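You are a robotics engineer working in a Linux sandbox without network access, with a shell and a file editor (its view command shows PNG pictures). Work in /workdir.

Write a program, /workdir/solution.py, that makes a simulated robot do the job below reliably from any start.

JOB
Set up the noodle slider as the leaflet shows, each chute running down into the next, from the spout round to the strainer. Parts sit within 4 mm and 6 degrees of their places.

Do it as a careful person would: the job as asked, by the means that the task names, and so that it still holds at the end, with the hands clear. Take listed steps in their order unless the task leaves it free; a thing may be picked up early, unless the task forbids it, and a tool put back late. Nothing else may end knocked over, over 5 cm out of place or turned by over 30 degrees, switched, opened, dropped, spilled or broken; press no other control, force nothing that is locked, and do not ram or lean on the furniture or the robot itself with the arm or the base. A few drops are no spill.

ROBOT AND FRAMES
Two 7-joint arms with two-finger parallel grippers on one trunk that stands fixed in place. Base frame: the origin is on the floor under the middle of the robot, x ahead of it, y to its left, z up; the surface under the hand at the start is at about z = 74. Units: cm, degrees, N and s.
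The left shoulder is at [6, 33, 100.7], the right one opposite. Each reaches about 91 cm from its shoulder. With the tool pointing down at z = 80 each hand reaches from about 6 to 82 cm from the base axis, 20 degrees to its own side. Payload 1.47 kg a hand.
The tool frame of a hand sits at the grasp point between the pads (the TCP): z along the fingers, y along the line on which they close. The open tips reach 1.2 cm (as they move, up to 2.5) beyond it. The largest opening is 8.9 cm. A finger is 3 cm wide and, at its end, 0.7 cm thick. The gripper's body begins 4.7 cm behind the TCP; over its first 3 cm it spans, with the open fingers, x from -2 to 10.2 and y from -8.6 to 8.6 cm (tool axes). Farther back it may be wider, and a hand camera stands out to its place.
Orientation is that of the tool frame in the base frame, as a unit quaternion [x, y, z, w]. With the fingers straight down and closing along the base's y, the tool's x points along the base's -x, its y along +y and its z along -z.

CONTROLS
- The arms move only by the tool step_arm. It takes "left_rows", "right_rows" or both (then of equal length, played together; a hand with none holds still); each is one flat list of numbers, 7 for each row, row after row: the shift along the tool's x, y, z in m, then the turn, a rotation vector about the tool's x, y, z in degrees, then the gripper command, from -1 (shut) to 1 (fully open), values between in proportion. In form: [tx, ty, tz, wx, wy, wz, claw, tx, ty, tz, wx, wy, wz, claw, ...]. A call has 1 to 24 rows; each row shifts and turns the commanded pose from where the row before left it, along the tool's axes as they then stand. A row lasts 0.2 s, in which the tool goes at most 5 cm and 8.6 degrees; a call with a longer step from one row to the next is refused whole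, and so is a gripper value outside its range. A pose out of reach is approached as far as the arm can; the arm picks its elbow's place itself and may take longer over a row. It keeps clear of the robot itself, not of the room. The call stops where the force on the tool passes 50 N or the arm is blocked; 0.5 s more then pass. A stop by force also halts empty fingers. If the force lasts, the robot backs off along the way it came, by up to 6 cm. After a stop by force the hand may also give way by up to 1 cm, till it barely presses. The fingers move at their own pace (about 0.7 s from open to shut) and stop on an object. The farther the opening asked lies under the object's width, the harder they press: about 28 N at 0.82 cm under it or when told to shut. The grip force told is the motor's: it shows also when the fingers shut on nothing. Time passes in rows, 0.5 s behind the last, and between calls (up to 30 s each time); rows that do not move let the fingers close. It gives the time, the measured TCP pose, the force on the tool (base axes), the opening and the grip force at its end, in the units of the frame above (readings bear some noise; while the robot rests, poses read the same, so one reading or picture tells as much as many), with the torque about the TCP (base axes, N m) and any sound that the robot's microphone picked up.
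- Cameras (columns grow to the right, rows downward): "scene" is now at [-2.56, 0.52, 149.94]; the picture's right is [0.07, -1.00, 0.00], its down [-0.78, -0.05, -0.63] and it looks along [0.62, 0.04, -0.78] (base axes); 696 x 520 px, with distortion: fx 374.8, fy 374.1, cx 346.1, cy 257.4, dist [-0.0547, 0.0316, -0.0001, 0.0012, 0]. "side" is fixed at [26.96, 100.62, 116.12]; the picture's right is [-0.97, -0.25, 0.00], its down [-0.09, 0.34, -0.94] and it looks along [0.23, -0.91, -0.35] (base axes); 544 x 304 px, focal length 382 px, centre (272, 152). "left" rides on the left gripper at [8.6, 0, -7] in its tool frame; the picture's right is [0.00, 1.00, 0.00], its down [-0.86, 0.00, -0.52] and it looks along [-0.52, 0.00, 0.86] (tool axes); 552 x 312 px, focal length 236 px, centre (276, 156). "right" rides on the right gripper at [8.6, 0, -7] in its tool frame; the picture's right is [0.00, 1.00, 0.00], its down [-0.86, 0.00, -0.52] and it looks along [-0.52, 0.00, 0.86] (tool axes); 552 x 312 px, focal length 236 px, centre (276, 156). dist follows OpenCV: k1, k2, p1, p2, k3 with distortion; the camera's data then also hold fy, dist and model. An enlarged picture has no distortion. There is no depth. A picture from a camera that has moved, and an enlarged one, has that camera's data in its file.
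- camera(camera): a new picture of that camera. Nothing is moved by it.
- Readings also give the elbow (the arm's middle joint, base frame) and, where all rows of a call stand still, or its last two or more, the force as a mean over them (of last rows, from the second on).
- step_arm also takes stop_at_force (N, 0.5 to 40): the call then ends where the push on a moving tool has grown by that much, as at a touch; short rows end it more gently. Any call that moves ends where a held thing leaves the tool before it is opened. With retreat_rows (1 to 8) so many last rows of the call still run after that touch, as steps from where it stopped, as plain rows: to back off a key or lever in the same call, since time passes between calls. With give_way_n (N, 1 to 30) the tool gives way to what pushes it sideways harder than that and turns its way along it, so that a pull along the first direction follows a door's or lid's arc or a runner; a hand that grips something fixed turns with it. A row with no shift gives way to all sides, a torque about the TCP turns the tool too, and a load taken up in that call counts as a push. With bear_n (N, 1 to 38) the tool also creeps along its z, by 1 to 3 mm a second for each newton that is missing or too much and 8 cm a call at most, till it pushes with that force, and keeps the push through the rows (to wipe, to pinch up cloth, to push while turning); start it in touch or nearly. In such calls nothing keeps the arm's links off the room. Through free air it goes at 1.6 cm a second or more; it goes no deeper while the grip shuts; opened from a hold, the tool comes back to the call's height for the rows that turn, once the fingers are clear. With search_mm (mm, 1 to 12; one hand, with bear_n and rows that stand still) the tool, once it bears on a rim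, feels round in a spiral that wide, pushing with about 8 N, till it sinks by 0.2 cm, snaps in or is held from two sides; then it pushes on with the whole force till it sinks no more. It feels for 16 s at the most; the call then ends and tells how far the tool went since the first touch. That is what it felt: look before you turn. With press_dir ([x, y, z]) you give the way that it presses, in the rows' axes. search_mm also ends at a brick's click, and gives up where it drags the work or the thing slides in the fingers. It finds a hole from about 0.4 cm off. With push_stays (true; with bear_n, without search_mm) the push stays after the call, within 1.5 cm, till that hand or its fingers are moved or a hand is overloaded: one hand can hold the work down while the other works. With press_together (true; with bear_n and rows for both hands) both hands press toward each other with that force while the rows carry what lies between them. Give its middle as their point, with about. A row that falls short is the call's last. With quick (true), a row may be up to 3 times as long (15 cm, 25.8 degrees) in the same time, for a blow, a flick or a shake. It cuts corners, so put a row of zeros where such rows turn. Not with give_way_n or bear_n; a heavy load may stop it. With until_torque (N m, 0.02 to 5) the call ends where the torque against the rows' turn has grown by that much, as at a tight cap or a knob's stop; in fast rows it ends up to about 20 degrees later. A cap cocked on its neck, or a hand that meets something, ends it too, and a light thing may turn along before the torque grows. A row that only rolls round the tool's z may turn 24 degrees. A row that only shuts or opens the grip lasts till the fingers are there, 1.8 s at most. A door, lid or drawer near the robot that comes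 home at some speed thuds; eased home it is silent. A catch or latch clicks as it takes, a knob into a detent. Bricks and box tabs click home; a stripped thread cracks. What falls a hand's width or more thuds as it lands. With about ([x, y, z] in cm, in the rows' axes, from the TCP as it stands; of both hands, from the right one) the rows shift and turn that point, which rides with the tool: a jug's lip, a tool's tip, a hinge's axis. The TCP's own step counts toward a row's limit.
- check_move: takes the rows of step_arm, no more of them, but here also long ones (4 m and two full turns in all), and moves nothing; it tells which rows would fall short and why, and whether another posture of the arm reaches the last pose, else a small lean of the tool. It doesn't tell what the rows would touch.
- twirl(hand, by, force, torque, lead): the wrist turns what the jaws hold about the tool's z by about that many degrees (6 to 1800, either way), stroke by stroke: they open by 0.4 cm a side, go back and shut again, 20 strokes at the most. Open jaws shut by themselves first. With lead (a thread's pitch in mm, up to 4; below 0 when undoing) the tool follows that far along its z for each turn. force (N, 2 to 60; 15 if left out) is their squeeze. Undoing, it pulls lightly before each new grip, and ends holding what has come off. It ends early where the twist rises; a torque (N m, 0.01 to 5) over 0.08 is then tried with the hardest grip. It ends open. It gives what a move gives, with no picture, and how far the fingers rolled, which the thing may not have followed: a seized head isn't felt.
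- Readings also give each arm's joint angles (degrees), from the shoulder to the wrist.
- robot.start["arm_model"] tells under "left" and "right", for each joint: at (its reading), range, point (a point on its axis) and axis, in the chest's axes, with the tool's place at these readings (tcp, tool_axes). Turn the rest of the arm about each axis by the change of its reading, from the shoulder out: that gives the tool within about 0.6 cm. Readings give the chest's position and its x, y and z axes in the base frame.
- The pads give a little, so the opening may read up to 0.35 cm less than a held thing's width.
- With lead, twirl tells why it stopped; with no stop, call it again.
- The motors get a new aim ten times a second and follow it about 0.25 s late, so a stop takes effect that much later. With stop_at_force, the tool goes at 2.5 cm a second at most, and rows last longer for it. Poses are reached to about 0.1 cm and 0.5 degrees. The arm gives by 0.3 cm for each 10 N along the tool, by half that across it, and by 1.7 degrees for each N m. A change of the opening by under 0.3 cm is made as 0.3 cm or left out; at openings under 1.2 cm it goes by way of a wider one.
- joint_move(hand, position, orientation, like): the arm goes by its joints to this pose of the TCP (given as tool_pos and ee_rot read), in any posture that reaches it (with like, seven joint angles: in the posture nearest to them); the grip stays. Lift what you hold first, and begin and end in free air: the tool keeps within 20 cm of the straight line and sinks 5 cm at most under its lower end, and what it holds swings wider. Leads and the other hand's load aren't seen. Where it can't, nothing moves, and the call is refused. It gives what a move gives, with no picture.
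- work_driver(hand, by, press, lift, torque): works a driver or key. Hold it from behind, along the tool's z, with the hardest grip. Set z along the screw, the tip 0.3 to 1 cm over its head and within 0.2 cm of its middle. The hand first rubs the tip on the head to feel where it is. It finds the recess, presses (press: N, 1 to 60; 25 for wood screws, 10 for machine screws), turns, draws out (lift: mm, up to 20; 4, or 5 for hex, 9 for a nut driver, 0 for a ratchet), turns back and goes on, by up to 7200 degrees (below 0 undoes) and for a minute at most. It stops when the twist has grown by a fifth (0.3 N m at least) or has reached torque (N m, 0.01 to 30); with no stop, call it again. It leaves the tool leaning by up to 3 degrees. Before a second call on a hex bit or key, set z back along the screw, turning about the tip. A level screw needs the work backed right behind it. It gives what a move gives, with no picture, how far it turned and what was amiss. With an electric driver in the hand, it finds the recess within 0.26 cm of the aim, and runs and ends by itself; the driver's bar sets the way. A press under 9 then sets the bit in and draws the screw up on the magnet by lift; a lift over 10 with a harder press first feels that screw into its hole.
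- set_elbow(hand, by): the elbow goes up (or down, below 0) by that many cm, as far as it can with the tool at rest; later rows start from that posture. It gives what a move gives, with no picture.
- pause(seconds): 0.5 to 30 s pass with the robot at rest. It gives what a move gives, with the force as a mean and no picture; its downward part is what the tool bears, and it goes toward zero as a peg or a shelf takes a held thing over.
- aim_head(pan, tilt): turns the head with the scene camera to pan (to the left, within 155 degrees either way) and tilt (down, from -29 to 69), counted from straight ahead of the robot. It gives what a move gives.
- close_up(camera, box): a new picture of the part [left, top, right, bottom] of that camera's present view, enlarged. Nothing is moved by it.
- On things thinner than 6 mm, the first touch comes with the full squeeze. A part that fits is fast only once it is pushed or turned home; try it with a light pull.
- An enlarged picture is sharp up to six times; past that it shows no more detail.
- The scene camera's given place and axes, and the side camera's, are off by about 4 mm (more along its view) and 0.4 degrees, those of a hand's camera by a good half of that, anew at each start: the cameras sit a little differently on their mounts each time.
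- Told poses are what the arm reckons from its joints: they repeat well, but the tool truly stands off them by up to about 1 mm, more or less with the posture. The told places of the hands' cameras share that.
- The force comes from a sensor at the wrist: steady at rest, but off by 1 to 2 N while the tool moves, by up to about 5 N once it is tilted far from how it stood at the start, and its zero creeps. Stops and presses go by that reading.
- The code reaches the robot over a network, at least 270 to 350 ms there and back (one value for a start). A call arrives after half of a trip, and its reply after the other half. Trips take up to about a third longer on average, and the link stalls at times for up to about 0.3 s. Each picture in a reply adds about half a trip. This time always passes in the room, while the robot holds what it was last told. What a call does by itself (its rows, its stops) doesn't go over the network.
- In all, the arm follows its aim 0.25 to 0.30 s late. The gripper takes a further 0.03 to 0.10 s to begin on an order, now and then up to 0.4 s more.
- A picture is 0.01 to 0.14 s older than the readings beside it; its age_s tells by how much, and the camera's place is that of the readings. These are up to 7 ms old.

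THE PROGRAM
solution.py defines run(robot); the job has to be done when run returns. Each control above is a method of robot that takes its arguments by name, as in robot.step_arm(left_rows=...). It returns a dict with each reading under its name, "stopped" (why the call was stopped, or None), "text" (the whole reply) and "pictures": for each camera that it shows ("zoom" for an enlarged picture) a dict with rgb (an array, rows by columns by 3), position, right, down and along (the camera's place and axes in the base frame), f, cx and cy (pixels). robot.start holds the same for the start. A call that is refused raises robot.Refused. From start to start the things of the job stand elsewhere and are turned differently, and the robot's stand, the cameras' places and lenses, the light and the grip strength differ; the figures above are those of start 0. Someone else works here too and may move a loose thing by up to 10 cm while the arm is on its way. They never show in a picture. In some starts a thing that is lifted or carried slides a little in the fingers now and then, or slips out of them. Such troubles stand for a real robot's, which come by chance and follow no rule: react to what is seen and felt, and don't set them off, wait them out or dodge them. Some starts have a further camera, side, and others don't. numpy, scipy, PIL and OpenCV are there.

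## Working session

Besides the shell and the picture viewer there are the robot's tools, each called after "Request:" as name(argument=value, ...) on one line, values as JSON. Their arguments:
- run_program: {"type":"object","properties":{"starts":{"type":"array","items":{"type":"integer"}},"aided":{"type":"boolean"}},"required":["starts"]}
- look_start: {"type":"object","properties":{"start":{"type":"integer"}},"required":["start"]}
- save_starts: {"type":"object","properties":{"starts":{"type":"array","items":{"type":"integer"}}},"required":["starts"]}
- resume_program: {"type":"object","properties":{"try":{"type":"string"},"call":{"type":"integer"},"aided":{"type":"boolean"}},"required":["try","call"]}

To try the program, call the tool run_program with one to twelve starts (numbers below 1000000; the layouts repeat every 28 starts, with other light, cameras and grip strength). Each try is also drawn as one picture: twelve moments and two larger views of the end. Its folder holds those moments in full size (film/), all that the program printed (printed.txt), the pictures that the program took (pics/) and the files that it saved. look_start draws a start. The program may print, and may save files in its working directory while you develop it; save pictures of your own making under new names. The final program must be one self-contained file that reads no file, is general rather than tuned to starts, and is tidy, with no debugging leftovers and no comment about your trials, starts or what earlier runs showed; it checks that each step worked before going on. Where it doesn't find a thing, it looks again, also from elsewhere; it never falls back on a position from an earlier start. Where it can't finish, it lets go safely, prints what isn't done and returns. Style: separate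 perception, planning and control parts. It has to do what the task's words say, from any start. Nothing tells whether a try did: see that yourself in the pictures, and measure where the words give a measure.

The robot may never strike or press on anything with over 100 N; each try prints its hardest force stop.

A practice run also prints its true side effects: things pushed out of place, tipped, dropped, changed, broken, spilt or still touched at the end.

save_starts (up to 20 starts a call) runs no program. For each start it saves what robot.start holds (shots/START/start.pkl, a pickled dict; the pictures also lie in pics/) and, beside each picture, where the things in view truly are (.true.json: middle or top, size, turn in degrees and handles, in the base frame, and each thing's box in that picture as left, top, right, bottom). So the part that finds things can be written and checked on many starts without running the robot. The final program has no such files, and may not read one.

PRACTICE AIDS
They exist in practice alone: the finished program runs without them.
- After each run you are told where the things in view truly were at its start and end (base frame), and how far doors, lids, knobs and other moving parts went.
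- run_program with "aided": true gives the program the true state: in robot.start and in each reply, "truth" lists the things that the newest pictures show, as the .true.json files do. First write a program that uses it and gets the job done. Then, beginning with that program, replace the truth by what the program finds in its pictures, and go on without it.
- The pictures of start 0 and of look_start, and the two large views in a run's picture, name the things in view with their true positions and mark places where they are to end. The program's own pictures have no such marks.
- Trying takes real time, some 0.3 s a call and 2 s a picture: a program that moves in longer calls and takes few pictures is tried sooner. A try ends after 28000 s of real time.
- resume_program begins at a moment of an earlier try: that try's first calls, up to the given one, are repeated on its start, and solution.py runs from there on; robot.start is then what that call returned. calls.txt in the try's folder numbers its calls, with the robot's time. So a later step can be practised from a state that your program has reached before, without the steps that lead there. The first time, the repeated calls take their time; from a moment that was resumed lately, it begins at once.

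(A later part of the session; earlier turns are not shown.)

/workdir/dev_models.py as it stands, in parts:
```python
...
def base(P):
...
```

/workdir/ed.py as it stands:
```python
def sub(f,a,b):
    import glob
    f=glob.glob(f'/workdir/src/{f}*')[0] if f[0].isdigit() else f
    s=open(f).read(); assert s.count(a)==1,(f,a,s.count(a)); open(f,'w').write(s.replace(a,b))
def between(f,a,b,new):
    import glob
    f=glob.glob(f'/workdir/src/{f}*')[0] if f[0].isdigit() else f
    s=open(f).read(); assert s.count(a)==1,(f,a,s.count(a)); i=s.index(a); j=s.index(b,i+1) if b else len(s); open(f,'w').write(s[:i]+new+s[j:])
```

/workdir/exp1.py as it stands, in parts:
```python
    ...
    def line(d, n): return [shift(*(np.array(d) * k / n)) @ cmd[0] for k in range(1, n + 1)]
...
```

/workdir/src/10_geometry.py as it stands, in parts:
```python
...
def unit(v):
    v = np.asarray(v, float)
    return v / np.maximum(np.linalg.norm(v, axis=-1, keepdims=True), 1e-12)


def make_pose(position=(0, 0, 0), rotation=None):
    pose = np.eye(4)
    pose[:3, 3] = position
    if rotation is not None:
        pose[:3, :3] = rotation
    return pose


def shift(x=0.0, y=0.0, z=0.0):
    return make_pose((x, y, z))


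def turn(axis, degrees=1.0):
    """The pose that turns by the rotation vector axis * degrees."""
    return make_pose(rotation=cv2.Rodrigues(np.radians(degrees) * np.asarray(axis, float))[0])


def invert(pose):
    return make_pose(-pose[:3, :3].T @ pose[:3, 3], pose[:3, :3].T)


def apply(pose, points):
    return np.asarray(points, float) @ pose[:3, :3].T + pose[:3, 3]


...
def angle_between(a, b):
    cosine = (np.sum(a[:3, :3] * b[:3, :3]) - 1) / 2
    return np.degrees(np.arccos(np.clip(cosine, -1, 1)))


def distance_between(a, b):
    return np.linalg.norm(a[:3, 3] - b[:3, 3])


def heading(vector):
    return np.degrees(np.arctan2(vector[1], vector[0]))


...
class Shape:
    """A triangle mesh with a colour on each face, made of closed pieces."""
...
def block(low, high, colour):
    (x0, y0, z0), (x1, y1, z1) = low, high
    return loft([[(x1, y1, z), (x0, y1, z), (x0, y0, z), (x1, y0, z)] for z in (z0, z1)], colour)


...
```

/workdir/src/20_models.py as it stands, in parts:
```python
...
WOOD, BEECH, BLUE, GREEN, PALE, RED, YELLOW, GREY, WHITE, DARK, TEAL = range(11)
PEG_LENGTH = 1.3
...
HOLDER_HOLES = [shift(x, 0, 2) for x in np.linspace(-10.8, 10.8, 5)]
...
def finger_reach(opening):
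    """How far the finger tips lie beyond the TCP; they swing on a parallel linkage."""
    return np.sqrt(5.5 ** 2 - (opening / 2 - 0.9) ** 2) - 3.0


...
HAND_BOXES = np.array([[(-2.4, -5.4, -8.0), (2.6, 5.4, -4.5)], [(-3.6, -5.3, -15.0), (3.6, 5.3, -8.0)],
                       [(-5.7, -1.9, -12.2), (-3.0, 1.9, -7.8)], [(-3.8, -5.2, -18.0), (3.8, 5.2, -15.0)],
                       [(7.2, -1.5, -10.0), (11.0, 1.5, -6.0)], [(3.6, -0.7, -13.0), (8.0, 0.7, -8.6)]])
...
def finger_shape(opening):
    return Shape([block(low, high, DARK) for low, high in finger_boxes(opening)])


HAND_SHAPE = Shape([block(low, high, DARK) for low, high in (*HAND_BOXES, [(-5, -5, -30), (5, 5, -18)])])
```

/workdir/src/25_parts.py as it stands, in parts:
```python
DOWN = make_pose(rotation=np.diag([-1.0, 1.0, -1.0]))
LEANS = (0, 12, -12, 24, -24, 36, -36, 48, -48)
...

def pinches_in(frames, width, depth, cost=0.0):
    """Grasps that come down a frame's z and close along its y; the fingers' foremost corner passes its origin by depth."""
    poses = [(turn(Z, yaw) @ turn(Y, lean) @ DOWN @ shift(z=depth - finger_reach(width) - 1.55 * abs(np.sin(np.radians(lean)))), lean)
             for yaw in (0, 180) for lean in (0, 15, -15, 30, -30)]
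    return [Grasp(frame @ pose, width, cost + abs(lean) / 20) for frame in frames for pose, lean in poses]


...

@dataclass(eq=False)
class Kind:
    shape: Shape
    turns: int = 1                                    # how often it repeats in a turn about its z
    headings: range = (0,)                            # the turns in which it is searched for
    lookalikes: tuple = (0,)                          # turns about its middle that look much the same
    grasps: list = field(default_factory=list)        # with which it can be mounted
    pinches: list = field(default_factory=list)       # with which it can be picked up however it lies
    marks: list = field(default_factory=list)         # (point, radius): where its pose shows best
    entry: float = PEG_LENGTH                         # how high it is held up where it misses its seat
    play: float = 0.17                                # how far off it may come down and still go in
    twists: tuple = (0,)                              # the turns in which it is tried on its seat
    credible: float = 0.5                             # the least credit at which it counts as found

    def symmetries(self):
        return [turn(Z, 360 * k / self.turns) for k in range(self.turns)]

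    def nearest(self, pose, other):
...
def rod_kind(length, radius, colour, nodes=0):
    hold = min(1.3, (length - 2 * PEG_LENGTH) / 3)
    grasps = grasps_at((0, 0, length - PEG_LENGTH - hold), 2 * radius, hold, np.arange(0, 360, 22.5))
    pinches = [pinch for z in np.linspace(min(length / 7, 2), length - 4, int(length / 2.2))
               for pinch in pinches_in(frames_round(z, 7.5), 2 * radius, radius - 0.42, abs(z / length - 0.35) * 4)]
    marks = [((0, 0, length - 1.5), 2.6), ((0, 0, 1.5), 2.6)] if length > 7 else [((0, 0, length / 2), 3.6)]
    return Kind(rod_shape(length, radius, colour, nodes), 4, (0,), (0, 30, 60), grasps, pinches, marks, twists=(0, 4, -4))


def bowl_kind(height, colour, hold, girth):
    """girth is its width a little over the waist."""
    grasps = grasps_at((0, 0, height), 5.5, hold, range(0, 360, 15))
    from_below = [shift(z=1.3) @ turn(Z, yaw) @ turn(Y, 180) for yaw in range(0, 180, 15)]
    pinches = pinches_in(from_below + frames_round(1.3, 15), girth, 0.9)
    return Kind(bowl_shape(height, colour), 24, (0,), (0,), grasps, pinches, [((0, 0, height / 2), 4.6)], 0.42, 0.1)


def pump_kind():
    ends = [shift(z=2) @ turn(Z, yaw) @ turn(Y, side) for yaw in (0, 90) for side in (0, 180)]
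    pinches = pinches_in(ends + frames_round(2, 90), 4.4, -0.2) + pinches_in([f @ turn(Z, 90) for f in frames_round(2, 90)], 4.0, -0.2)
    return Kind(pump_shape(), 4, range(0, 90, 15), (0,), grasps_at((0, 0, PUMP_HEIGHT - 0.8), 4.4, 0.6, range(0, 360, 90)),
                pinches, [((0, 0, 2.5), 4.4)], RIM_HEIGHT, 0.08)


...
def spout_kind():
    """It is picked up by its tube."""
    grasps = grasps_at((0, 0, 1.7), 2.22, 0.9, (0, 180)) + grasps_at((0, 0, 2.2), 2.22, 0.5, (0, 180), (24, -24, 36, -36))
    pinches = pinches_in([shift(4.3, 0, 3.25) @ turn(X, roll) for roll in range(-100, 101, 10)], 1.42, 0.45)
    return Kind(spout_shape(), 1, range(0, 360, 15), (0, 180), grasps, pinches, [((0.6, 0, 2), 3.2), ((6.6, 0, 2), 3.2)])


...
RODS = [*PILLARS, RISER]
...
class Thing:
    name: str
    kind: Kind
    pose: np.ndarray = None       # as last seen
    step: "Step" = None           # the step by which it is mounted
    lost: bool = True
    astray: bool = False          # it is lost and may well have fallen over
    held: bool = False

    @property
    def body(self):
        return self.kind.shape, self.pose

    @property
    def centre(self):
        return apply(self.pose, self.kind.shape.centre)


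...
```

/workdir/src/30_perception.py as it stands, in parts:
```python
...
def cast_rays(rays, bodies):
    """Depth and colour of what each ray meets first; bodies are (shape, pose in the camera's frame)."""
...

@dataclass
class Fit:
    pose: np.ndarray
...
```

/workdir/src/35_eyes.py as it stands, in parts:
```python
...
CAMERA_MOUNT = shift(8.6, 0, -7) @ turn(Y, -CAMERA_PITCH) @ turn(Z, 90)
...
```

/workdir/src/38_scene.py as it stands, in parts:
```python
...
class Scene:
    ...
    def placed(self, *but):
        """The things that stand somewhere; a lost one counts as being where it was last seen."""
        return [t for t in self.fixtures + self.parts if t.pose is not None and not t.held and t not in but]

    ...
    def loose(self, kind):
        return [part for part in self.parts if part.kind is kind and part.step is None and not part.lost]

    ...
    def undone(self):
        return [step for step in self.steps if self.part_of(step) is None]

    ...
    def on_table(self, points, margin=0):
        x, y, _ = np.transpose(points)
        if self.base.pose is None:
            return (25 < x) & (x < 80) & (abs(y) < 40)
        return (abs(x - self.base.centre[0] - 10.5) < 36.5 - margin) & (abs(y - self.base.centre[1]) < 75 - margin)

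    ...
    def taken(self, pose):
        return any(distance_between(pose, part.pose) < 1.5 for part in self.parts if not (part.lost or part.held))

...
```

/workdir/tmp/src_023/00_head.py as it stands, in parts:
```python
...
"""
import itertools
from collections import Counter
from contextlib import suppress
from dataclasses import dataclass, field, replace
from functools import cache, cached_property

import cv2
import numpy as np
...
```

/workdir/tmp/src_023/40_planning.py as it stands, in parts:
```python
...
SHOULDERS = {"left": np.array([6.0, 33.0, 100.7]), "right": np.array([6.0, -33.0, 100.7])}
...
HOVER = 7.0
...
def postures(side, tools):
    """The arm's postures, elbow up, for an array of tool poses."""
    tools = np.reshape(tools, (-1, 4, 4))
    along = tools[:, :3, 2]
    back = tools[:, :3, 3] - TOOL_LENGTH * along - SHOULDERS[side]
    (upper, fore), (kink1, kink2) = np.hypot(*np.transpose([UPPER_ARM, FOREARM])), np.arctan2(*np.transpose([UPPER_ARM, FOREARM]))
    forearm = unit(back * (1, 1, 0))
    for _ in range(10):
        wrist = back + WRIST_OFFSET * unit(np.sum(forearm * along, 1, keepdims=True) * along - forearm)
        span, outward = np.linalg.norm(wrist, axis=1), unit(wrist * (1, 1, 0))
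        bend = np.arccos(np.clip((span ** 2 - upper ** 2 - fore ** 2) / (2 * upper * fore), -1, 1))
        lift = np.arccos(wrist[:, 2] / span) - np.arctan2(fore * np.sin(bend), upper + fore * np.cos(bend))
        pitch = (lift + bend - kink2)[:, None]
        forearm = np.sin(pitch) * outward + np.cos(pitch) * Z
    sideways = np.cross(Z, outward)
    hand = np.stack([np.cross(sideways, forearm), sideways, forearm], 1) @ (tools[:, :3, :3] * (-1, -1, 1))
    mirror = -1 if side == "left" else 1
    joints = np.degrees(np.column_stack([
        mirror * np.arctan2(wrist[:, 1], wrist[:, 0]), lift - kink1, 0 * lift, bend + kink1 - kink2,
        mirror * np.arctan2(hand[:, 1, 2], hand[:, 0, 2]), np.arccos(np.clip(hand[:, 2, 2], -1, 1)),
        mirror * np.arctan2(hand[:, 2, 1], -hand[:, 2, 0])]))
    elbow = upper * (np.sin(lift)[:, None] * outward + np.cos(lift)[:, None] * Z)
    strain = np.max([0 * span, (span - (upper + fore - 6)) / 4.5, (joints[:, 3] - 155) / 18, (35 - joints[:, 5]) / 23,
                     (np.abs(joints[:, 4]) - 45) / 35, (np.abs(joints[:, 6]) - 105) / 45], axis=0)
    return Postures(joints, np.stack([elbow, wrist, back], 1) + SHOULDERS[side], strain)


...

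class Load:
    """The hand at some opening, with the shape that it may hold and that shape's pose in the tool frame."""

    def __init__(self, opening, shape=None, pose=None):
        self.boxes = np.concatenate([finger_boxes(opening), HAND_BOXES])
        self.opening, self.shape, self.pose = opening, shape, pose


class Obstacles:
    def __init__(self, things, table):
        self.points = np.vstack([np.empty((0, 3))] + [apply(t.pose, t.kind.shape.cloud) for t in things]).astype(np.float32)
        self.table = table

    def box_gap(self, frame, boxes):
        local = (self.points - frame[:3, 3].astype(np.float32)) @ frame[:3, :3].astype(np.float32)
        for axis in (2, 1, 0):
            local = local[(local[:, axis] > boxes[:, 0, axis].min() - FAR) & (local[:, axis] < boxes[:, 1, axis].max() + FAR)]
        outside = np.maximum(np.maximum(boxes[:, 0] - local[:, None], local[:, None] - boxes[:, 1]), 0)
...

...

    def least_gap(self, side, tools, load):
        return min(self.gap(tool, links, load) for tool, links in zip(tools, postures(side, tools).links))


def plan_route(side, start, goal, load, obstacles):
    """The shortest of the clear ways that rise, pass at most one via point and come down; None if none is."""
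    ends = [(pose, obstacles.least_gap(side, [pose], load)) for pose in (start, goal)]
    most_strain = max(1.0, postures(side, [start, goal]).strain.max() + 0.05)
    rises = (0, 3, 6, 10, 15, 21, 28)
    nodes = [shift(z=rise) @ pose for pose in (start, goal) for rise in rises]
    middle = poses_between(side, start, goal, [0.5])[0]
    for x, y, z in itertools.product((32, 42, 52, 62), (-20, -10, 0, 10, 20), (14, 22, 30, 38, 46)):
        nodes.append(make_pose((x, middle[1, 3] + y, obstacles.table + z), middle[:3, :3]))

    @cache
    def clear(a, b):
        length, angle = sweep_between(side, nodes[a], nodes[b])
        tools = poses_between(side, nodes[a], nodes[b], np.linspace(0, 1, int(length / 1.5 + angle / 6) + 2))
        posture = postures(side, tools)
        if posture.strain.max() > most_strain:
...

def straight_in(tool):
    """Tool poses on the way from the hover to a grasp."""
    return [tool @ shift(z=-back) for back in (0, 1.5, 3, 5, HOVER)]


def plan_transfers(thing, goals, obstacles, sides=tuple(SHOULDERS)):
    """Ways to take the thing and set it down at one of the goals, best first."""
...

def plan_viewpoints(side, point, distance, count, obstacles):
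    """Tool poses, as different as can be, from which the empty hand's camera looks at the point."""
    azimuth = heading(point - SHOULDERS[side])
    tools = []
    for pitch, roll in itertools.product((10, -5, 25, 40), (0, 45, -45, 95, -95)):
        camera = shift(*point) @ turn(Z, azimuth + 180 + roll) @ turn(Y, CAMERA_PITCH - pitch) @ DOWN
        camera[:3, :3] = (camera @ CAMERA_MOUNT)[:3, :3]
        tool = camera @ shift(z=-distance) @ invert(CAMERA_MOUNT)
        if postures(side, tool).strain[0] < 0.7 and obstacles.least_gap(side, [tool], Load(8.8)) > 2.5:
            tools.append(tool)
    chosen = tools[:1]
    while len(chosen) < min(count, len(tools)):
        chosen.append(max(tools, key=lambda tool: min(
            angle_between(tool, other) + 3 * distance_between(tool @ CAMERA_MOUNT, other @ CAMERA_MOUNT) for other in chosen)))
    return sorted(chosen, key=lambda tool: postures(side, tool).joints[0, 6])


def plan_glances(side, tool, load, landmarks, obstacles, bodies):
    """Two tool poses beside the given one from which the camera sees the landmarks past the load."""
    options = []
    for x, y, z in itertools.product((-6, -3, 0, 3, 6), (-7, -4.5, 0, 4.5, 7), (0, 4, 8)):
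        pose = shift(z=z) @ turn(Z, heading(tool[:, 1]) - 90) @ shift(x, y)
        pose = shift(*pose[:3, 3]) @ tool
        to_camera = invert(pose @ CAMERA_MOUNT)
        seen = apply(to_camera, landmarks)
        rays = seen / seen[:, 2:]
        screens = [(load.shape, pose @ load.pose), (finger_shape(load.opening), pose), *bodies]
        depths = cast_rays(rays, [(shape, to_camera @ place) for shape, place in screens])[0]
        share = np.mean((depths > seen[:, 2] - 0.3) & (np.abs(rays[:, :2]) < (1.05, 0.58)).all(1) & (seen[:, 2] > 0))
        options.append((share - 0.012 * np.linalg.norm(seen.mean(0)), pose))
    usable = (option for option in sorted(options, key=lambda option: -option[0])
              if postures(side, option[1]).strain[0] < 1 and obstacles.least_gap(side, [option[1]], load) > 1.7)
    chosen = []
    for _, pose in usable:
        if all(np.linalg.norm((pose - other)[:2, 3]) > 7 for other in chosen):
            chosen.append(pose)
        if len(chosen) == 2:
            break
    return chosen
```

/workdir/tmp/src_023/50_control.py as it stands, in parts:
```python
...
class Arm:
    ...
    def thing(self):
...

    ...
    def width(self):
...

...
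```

```bash
cd /workdir && cat > tmp/edit_a.py <<'EOF'
from ed import *
sub('00', "import itertools\n", "import heapq\nimport itertools\n")
sub('00', "from dataclasses import dataclass, field, replace", "from dataclasses import dataclass, field")
between('25', "@dataclass\nclass Grasp:", "def pinches_in(", '''@dataclass(eq=False)
class Grasp:
    pose: np.ndarray      # the tool in the part's frame
    width: float          # of the part between the pads
    cost: float = 0.0
    family: tuple = None  # the same for grasps that differ only by a symmetry of the part


def grasps_at(point, width, depth, headings, period=360, leans=LEANS):
    """Grasps from above whose finger tips pass the point by depth, leaning about the closing line.
    A lean towards the camera's side costs extra, since the part is then seen edge-on."""
    back = shift(z=depth - finger_reach(width))
    return [Grasp(shift(*point) @ turn(Z, yaw) @ turn(Y, lean) @ DOWN @ back, width, float(lean < -15) + (lean < -30), (point, yaw % period, lean))
            for yaw in headings for lean in leans]


''')
sub('25', "hold, np.arange(0, 360, 22.5))", "hold, np.arange(0, 360, 22.5), 90)")
sub('25', "5.5, hold, range(0, 360, 15))", "5.5, hold, range(0, 360, 15), 15)")
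sub('25', "4.4, 0.6, range(0, 360, 90)),", "4.4, 0.6, range(0, 360, 90), 90),")
sub('25', "(0, 180), (24, -24, 36, -36))", "(0, 180), leans=(24, -24, 36, -36))")
sub('20', "HAND_SHAPE = Shape([block(low, high, DARK) for low, high in (*HAND_BOXES, [(-5, -5, -30), (5, 5, -18)])])",
'''HAND_SHAPE = Shape([block(low, high, DARK) for low, high in (*HAND_BOXES, [(-5, -5, -30), (5, 5, -18)])])


def hand_bodies(tool, opening):
    return [(finger_shape(round(opening, 1)), tool), (HAND_SHAPE, tool)]''')

sub('40', "(np.abs(joints[:, 4]) - 45) / 35,", "(np.abs(joints[:, 4]) - 45) / 55,")
sub('40', '''    def __init__(self, things, table):
        self.points = np.vstack([np.empty((0, 3))] + [apply(t.pose, t.kind.shape.cloud) for t in things]).astype(np.float32)
''', '''    def __init__(self, bodies, table=-np.inf):
        self.points = np.vstack([np.empty((0, 3))] + [apply(pose, shape.cloud) for shape, pose in bodies]).astype(np.float32)
''')
sub('40', '''    def least_gap(self, side, tools, load):
        return min(self.gap(tool, links, load) for tool, links in zip(tools, postures(side, tools).links))
''', '''    def least_gap(self, side, tools, load):
        return min(self.gap(tool, links, load) for tool, links in zip(tools, postures(side, tools).links))

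    def hand_gap(self, tool, opening):
        """The clearance of the hand alone, on its straight way to or from the pose."""
        return min(self.box_gap(pose, Load(opening).boxes) for pose in straight_in(tool))
''')
sub('40', '''class Load:''', '''def straight_in(tool):
    """Tool poses on the way from the hover to a grasp."""
    return [tool @ shift(z=-back) for back in (0, 1.5, 3, 5, HOVER)]


class Load:''')
sub('40', "itertools.product((32, 42, 52, 62), (-20", "itertools.product((32, 42, 52, 62)[load.shape is not None:], (-20")
between('40', "@dataclass\nclass Transfer:", "def plan_viewpoints(", '''def cheapest(options, estimate, cost):
    """Gives the options of finite cost, the cheapest first; estimate is a lower bound that is quick to get."""
    waiting = []
    for number, option in enumerate(sorted(options, key=estimate)):
        while waiting and waiting[0][0] <= estimate(option):
            yield heapq.heappop(waiting)[2]
        if cost(option) < np.inf:
            heapq.heappush(waiting, (cost(option), number, option))
    yield from (option for _, _, option in sorted(waiting))


def crowding(gap, least):
    """The cost of a clearance."""
    return 2.5 * max(1 - gap / 1.8, 0) if gap > least else np.inf


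def effort_of(side, tools, lift, steepest=60):
    """The cost of coming straight to each of the tool poses and rising from it."""
    strain = np.max([postures(side, t).strain for t in (tools, tools @ shift(z=-HOVER), shift(z=lift) @ tools)], axis=0)
    slant = np.degrees(np.arccos(np.clip(-tools[:, 2, 2], -1, 1)))
    return np.where((strain < 1) & (slant < steepest), 2 * strain ** 2 + slant / 48 + (np.maximum(slant - 40, 0) / 30) ** 2, np.inf)


@dataclass(eq=False)
class Reach:
    """A hand's way to a thing in some pose."""
    side: str
    thing: Thing
    grasp: Grasp
    tool: np.ndarray
    obstacles: Obstacles
    effort: float = 0.0

    @classmethod
    def options(cls, thing, pose, grasps, obstacles):
        tools = pose @ np.array([grasp.pose for grasp in grasps])
        return [cls(side, thing, grasp, tool, obstacles, effort + grasp.cost / 2) for side in SHOULDERS
                for grasp, tool, effort in zip(grasps, tools, effort_of(side, tools, thing.kind.lift)) if effort < np.inf]

    @property
    def above(self):
        return shift(z=self.thing.kind.lift) @ self.tool

    def resembles(self, other):
        return self.side == other.side and distance_between(self.tool, other.tool) < 1 and angle_between(self.tool, other.tool) < 10

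    def clearance(self, spare):
        """The room round the hand while its fingers are open by that much more than the thing's width."""
        if self.obstacles.least_gap(self.side, [self.tool], Load(self.grasp.width)) < 0.05:
            return 0.0
        tools = straight_in(self.tool) + [self.above] * (not self.thing.held)
        return self.obstacles.least_gap(self.side, tools, Load(self.grasp.width + spare))


class Taking(Reach):
    @cached_property
    def room(self):
        """The clearance and the opening with which the fingers come in best."""
        own, best = Obstacles([(self.thing.kind.shape, self.tool @ invert(self.grasp.pose))]), (0.0, None)
        for spare in (2.4, 1.6, 1.0):
            if best[0] < spare / 2:
                gap = min(self.clearance(spare), 0.75 * spare)
                if gap > best[0] + 0.1 and own.hand_gap(self.tool, self.grasp.width + spare) > 0.15:
                    best = gap, self.grasp.width + spare
        return best

    @property
    def cost(self):
        return self.effort + crowding(self.room[0], 0.15)


class Setting(Reach):
    @cached_property
    def cost(self):
        return self.effort + crowding(self.clearance(0.3), 0.05)


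@dataclass
class Plan:
    """How a part is taken and set down: by one hand, or by two with a handover between them."""
    taking: Taking
    setting: Setting

    @property
    def estimate(self):
        return self.taking.effort + self.setting.effort + angle_between(self.taking.tool, self.setting.tool) / 400

    @property
    def cost(self):
        known = self.estimate + self.setting.cost - self.setting.effort
        return known + self.taking.cost - self.taking.effort if known < np.inf else known

    def has_route(self):
        taking = self.taking
        load = Load(taking.grasp.width, taking.thing.kind.shape, invert(taking.grasp.pose))
        return plan_route(taking.side, taking.above, self.setting.above, load, taking.obstacles) is not None


def hands_fit(giving, taking):
    """The room that two hands have on one part while the one comes in and the other leaves."""
    if giving.pose[:3, 2] @ taking.pose[:3, 2] > 0.75:
        return 0.0
    gap = Obstacles(hand_bodies(giving.pose, giving.width)).hand_gap(taking.pose, taking.width + 1.6)
    return gap and min(gap, Obstacles(hand_bodies(taking.pose, taking.width)).hand_gap(giving.pose, giving.width + 1.0) + 0.2)


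class Planner:
    """Plans how a loose part gets to its place; bias(reach) makes some reaches cost more."""

    def __init__(self, scene, thing, place, obstacles, bias=lambda reach: 0):
        self.scene, self.thing, self.obstacles, self.bias = scene, thing, obstacles, bias
        self.settings = self.reaches(Setting, place, thing.kind.grasps)

    def reaches(self, sort, pose, grasps):
        reaches = sort.options(self.thing, pose, grasps, self.obstacles)
        for reach in reaches:
            reach.effort += self.bias(reach)
        return reaches

    def in_one_hand(self):
        """The plans without a handover, the best first."""
        plans = [Plan(taking, setting) for taking in self.reaches(Taking, self.thing.pose, self.thing.kind.grasps)
                 for setting in self.settings if (taking.side, taking.grasp.family) == (setting.side, setting.grasp.family)]
        return cheapest(plans, attrgetter("estimate"), attrgetter("cost"))

    def direct(self):
        return next(filter(Plan.has_route, itertools.islice(self.in_one_hand(), 8)), None)

    def by_handover(self):
        takings = self.reaches(Taking, self.thing.pose, self.thing.kind.pinches + self.thing.kind.grasps)
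        best = np.inf, None
        for taking in itertools.islice(cheapest(takings, attrgetter("effort"), attrgetter("cost")), 60):
            if taking.cost + 4 > best[0]:
                break
            if handover := self.handover(taking.side, taking.grasp):
                best = min(best, (taking.cost + handover.cost, Plan(taking, handover.setting)), key=itemgetter(0))
        return best[1]

    def handover(self, side, giving):
        """How the other hand takes the part over from this one, which holds it by the given grasp."""
        fit = cache(lambda grasp: crowding(hands_fit(giving, grasp), 0.5))
        options = [(setting, grasp) for setting in self.settings if setting.side != side
                   for grasp in self.thing.kind.grasps if grasp.family == setting.grasp.family]

        def cost(option):
            return fit(option[1]) + option[0].cost if fit(option[1]) < np.inf else np.inf

        tried = set()
        for setting, grasp in cheapest(options, lambda option: option[0].effort, cost):
            if grasp not in tried and len(tried) < 3:
                tried.add(grasp)
                if meeting := self.meeting({side: giving, setting.side: grasp}):
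                    return Handover(grasp, meeting[1], setting, meeting[0] + cost((setting, grasp)))
        return None

    @cached_property
    def meeting_points(self):
        """Points in the air with their costs: low ones over a bare stretch of the table are best."""
        spots = [np.array([x, y, self.scene.table]) for x in range(34, 63, 7) for y in range(-32, 33, 8)]
        tall = self.obstacles.points[self.obstacles.points[:, 2] > self.scene.table + 1.5, :2]
        return [(height / 10 + 2 * (np.linalg.norm(tall - spot[:2], axis=1).min() < 6), spot + height * Z)
                for spot in spots if self.scene.on_table(spot, 10) for height in (10, 15, 21, 28)]

    def meeting(self, grasps):
        """The cost and the part's pose at which the two hands best hold it by these grasps; None if there is none."""
        left, right = (grasps[side].pose for side in ("left", "right"))
        across = unit(right[:3, 2] - left[:3, 2])
        ahead = unit(np.cross(left[:3, 2] + right[:3, 2] + 0.01 * left[:3, 0], across))
        level = make_pose(rotation=[ahead, across, np.cross(ahead, across)]) @ shift(*-self.thing.kind.shape.centre)
        attitudes = [turn(Z, yaw) @ turn(X, roll) @ turn(Y, pitch) @ level
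                     for yaw, roll, pitch in itertools.product((0, 30, -30, 60, -60), (0, 20, -20), range(0, 360, 30))]
        attitudes = [pose for pose in attitudes if max((pose @ left)[2, 2], (pose @ right)[2, 2]) < 0.2]
        poses = np.array([shift(*point) @ pose for _, point in self.meeting_points for pose in attitudes]).reshape(-1, 4, 4)
        costs = np.repeat([cost for cost, _ in self.meeting_points], len(attitudes))
        for side, grasp in grasps.items():
            usable = costs < np.inf
            costs[usable] += effort_of(side, poses[usable] @ grasp.pose, 0, steepest=102)
        for k in np.argsort(costs)[:min(60, np.sum(costs < np.inf))]:
            tools = {side: poses[k] @ grasp.pose for side, grasp in grasps.items()}
            wrists = {side: postures(side, tool).links[0, 1] for side, tool in tools.items()}
            if wrists["left"][1] - wrists["right"][1] > 15 and all(
                    self.obstacles.least_gap(side, straight_in(tools[side])[::4], Load(grasp.width + 1.6)) > 2.2
                    for side, grasp in grasps.items()) and self.obstacles.box_gap(poses[k], self.thing.kind.shape.boxes) > 2.2:
                return costs[k], poses[k]
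        return None


@dataclass
class Handover:
    grasp: Grasp              # of the hand that takes over
    pose: np.ndarray          # of the part while both hold it
    setting: Setting
    cost: float


def rank_parts(scene, step):
    """The loose parts that suit the step; first the one that leaves the best choice for the like steps to come."""
    parts = scene.loose(step.kind)
    if len(parts) < 2:
        return parts
    steps, costs = [s for s in scene.undone() if s.kind is step.kind], {}
    for (k, later), part in itertools.product(enumerate(steps), parts):
        mounted = [(s.kind.shape, scene.base.pose @ s.place) for s in steps[:k]]
        obstacles = Obstacles([thing.body for thing in scene.placed(*(parts if k else [part]))] + mounted, scene.table)
        plan = next(Planner(scene, part, scene.base.pose @ later.place, obstacles).in_one_hand(), None)
        costs[part, k] = plan.cost if plan else 20 if k else 50
    orders = sorted(itertools.permutations(parts), key=lambda order: sum(costs[part, k] for k, part in enumerate(order)))
    return list(dict.fromkeys(order[0] for order in orders))


def resting_places(scene, thing, origin):
    """Poses in which a held thing can be left: where it came from, in the holder, or standing on a bare spot."""
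    kind, points = thing.kind, Obstacles([other.body for other in scene.placed()]).points[:, :2]
    if origin is not None:
        yield origin
    for hole in HOLDER_HOLES * (kind in RODS and not scene.holder.lost):
        poses = [scene.holder.pose @ hole @ shift(z=-PEG_LENGTH) @ symmetry for symmetry in kind.symmetries()]
        yield from (pose for pose in poses if not scene.taken(pose))
    reach = np.linalg.norm(kind.shape.corners[:, :2], axis=1).max()
    spots = [np.array([x, y, scene.table]) for x in range(28, 70, 4) for y in range(-48, 49, 4)]
    for spot in sorted(spots, key=lambda spot: np.linalg.norm(spot - thing.centre)):
        if scene.on_table(spot, reach + 4) and np.linalg.norm(points - spot[:2], axis=1).min() > reach + 2.5:
            yield from (shift(*spot) @ turn(Z, yaw) for yaw in range(0, 360, 45))


''')
between('40', "def plan_glances(", None, '''def plan_glances(side, tool, opening, landmarks, obstacles, bodies):
    """Tool poses on either side of the given one, turned like it, from which the camera sees the landmarks."""
    level = turn(Z, heading(tool[:, 1]) - 90)

    def merit(offset):
        pose = shift(*apply(level, offset)) @ tool
        to_camera = invert(pose @ CAMERA_MOUNT)
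        seen = apply(to_camera, landmarks)
        rays = seen / seen[:, 2:]
        depths = cast_rays(rays, [(shape, to_camera @ place) for shape, place in [(finger_shape(opening), pose), *bodies]])[0]
        share = np.mean((depths > seen[:, 2] - 0.3) & (np.abs(rays[:, :2]) < (1.05, 0.58)).all(1) & (seen[:, 2] > 0))
        return share - 0.03 * np.linalg.norm(np.abs(offset) - (0, 4.5, 0)), pose

    glances = []
    for sign in (1, -1):
        offsets = itertools.product((-6, -3, 0, 3, 6), sign * np.array([2.5, 4.5, 7]), (0, 2, 4, 8))
        poses = (pose for _, pose in sorted(map(merit, offsets), key=itemgetter(0), reverse=True)
                 if postures(side, pose).strain[0] < 1 and obstacles.least_gap(side, [pose], Load(opening)) > 1.7)
        glances += itertools.islice(poses, 1)
    return glances
''')
sub('00', "from functools import cache, cached_property\n", "from functools import cache, cached_property\nfrom operator import attrgetter, itemgetter\n")
sub('25', '''    def symmetries(self):''', '''    @property
    def lift(self):
        """How high it is carried off its place, and over its seat."""
        return self.entry + 2.5

    def symmetries(self):''')
EOF
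./py tmp/edit_a.py && UPTO=49 python -c "import dev" && echo ok
```

```text
ok
```

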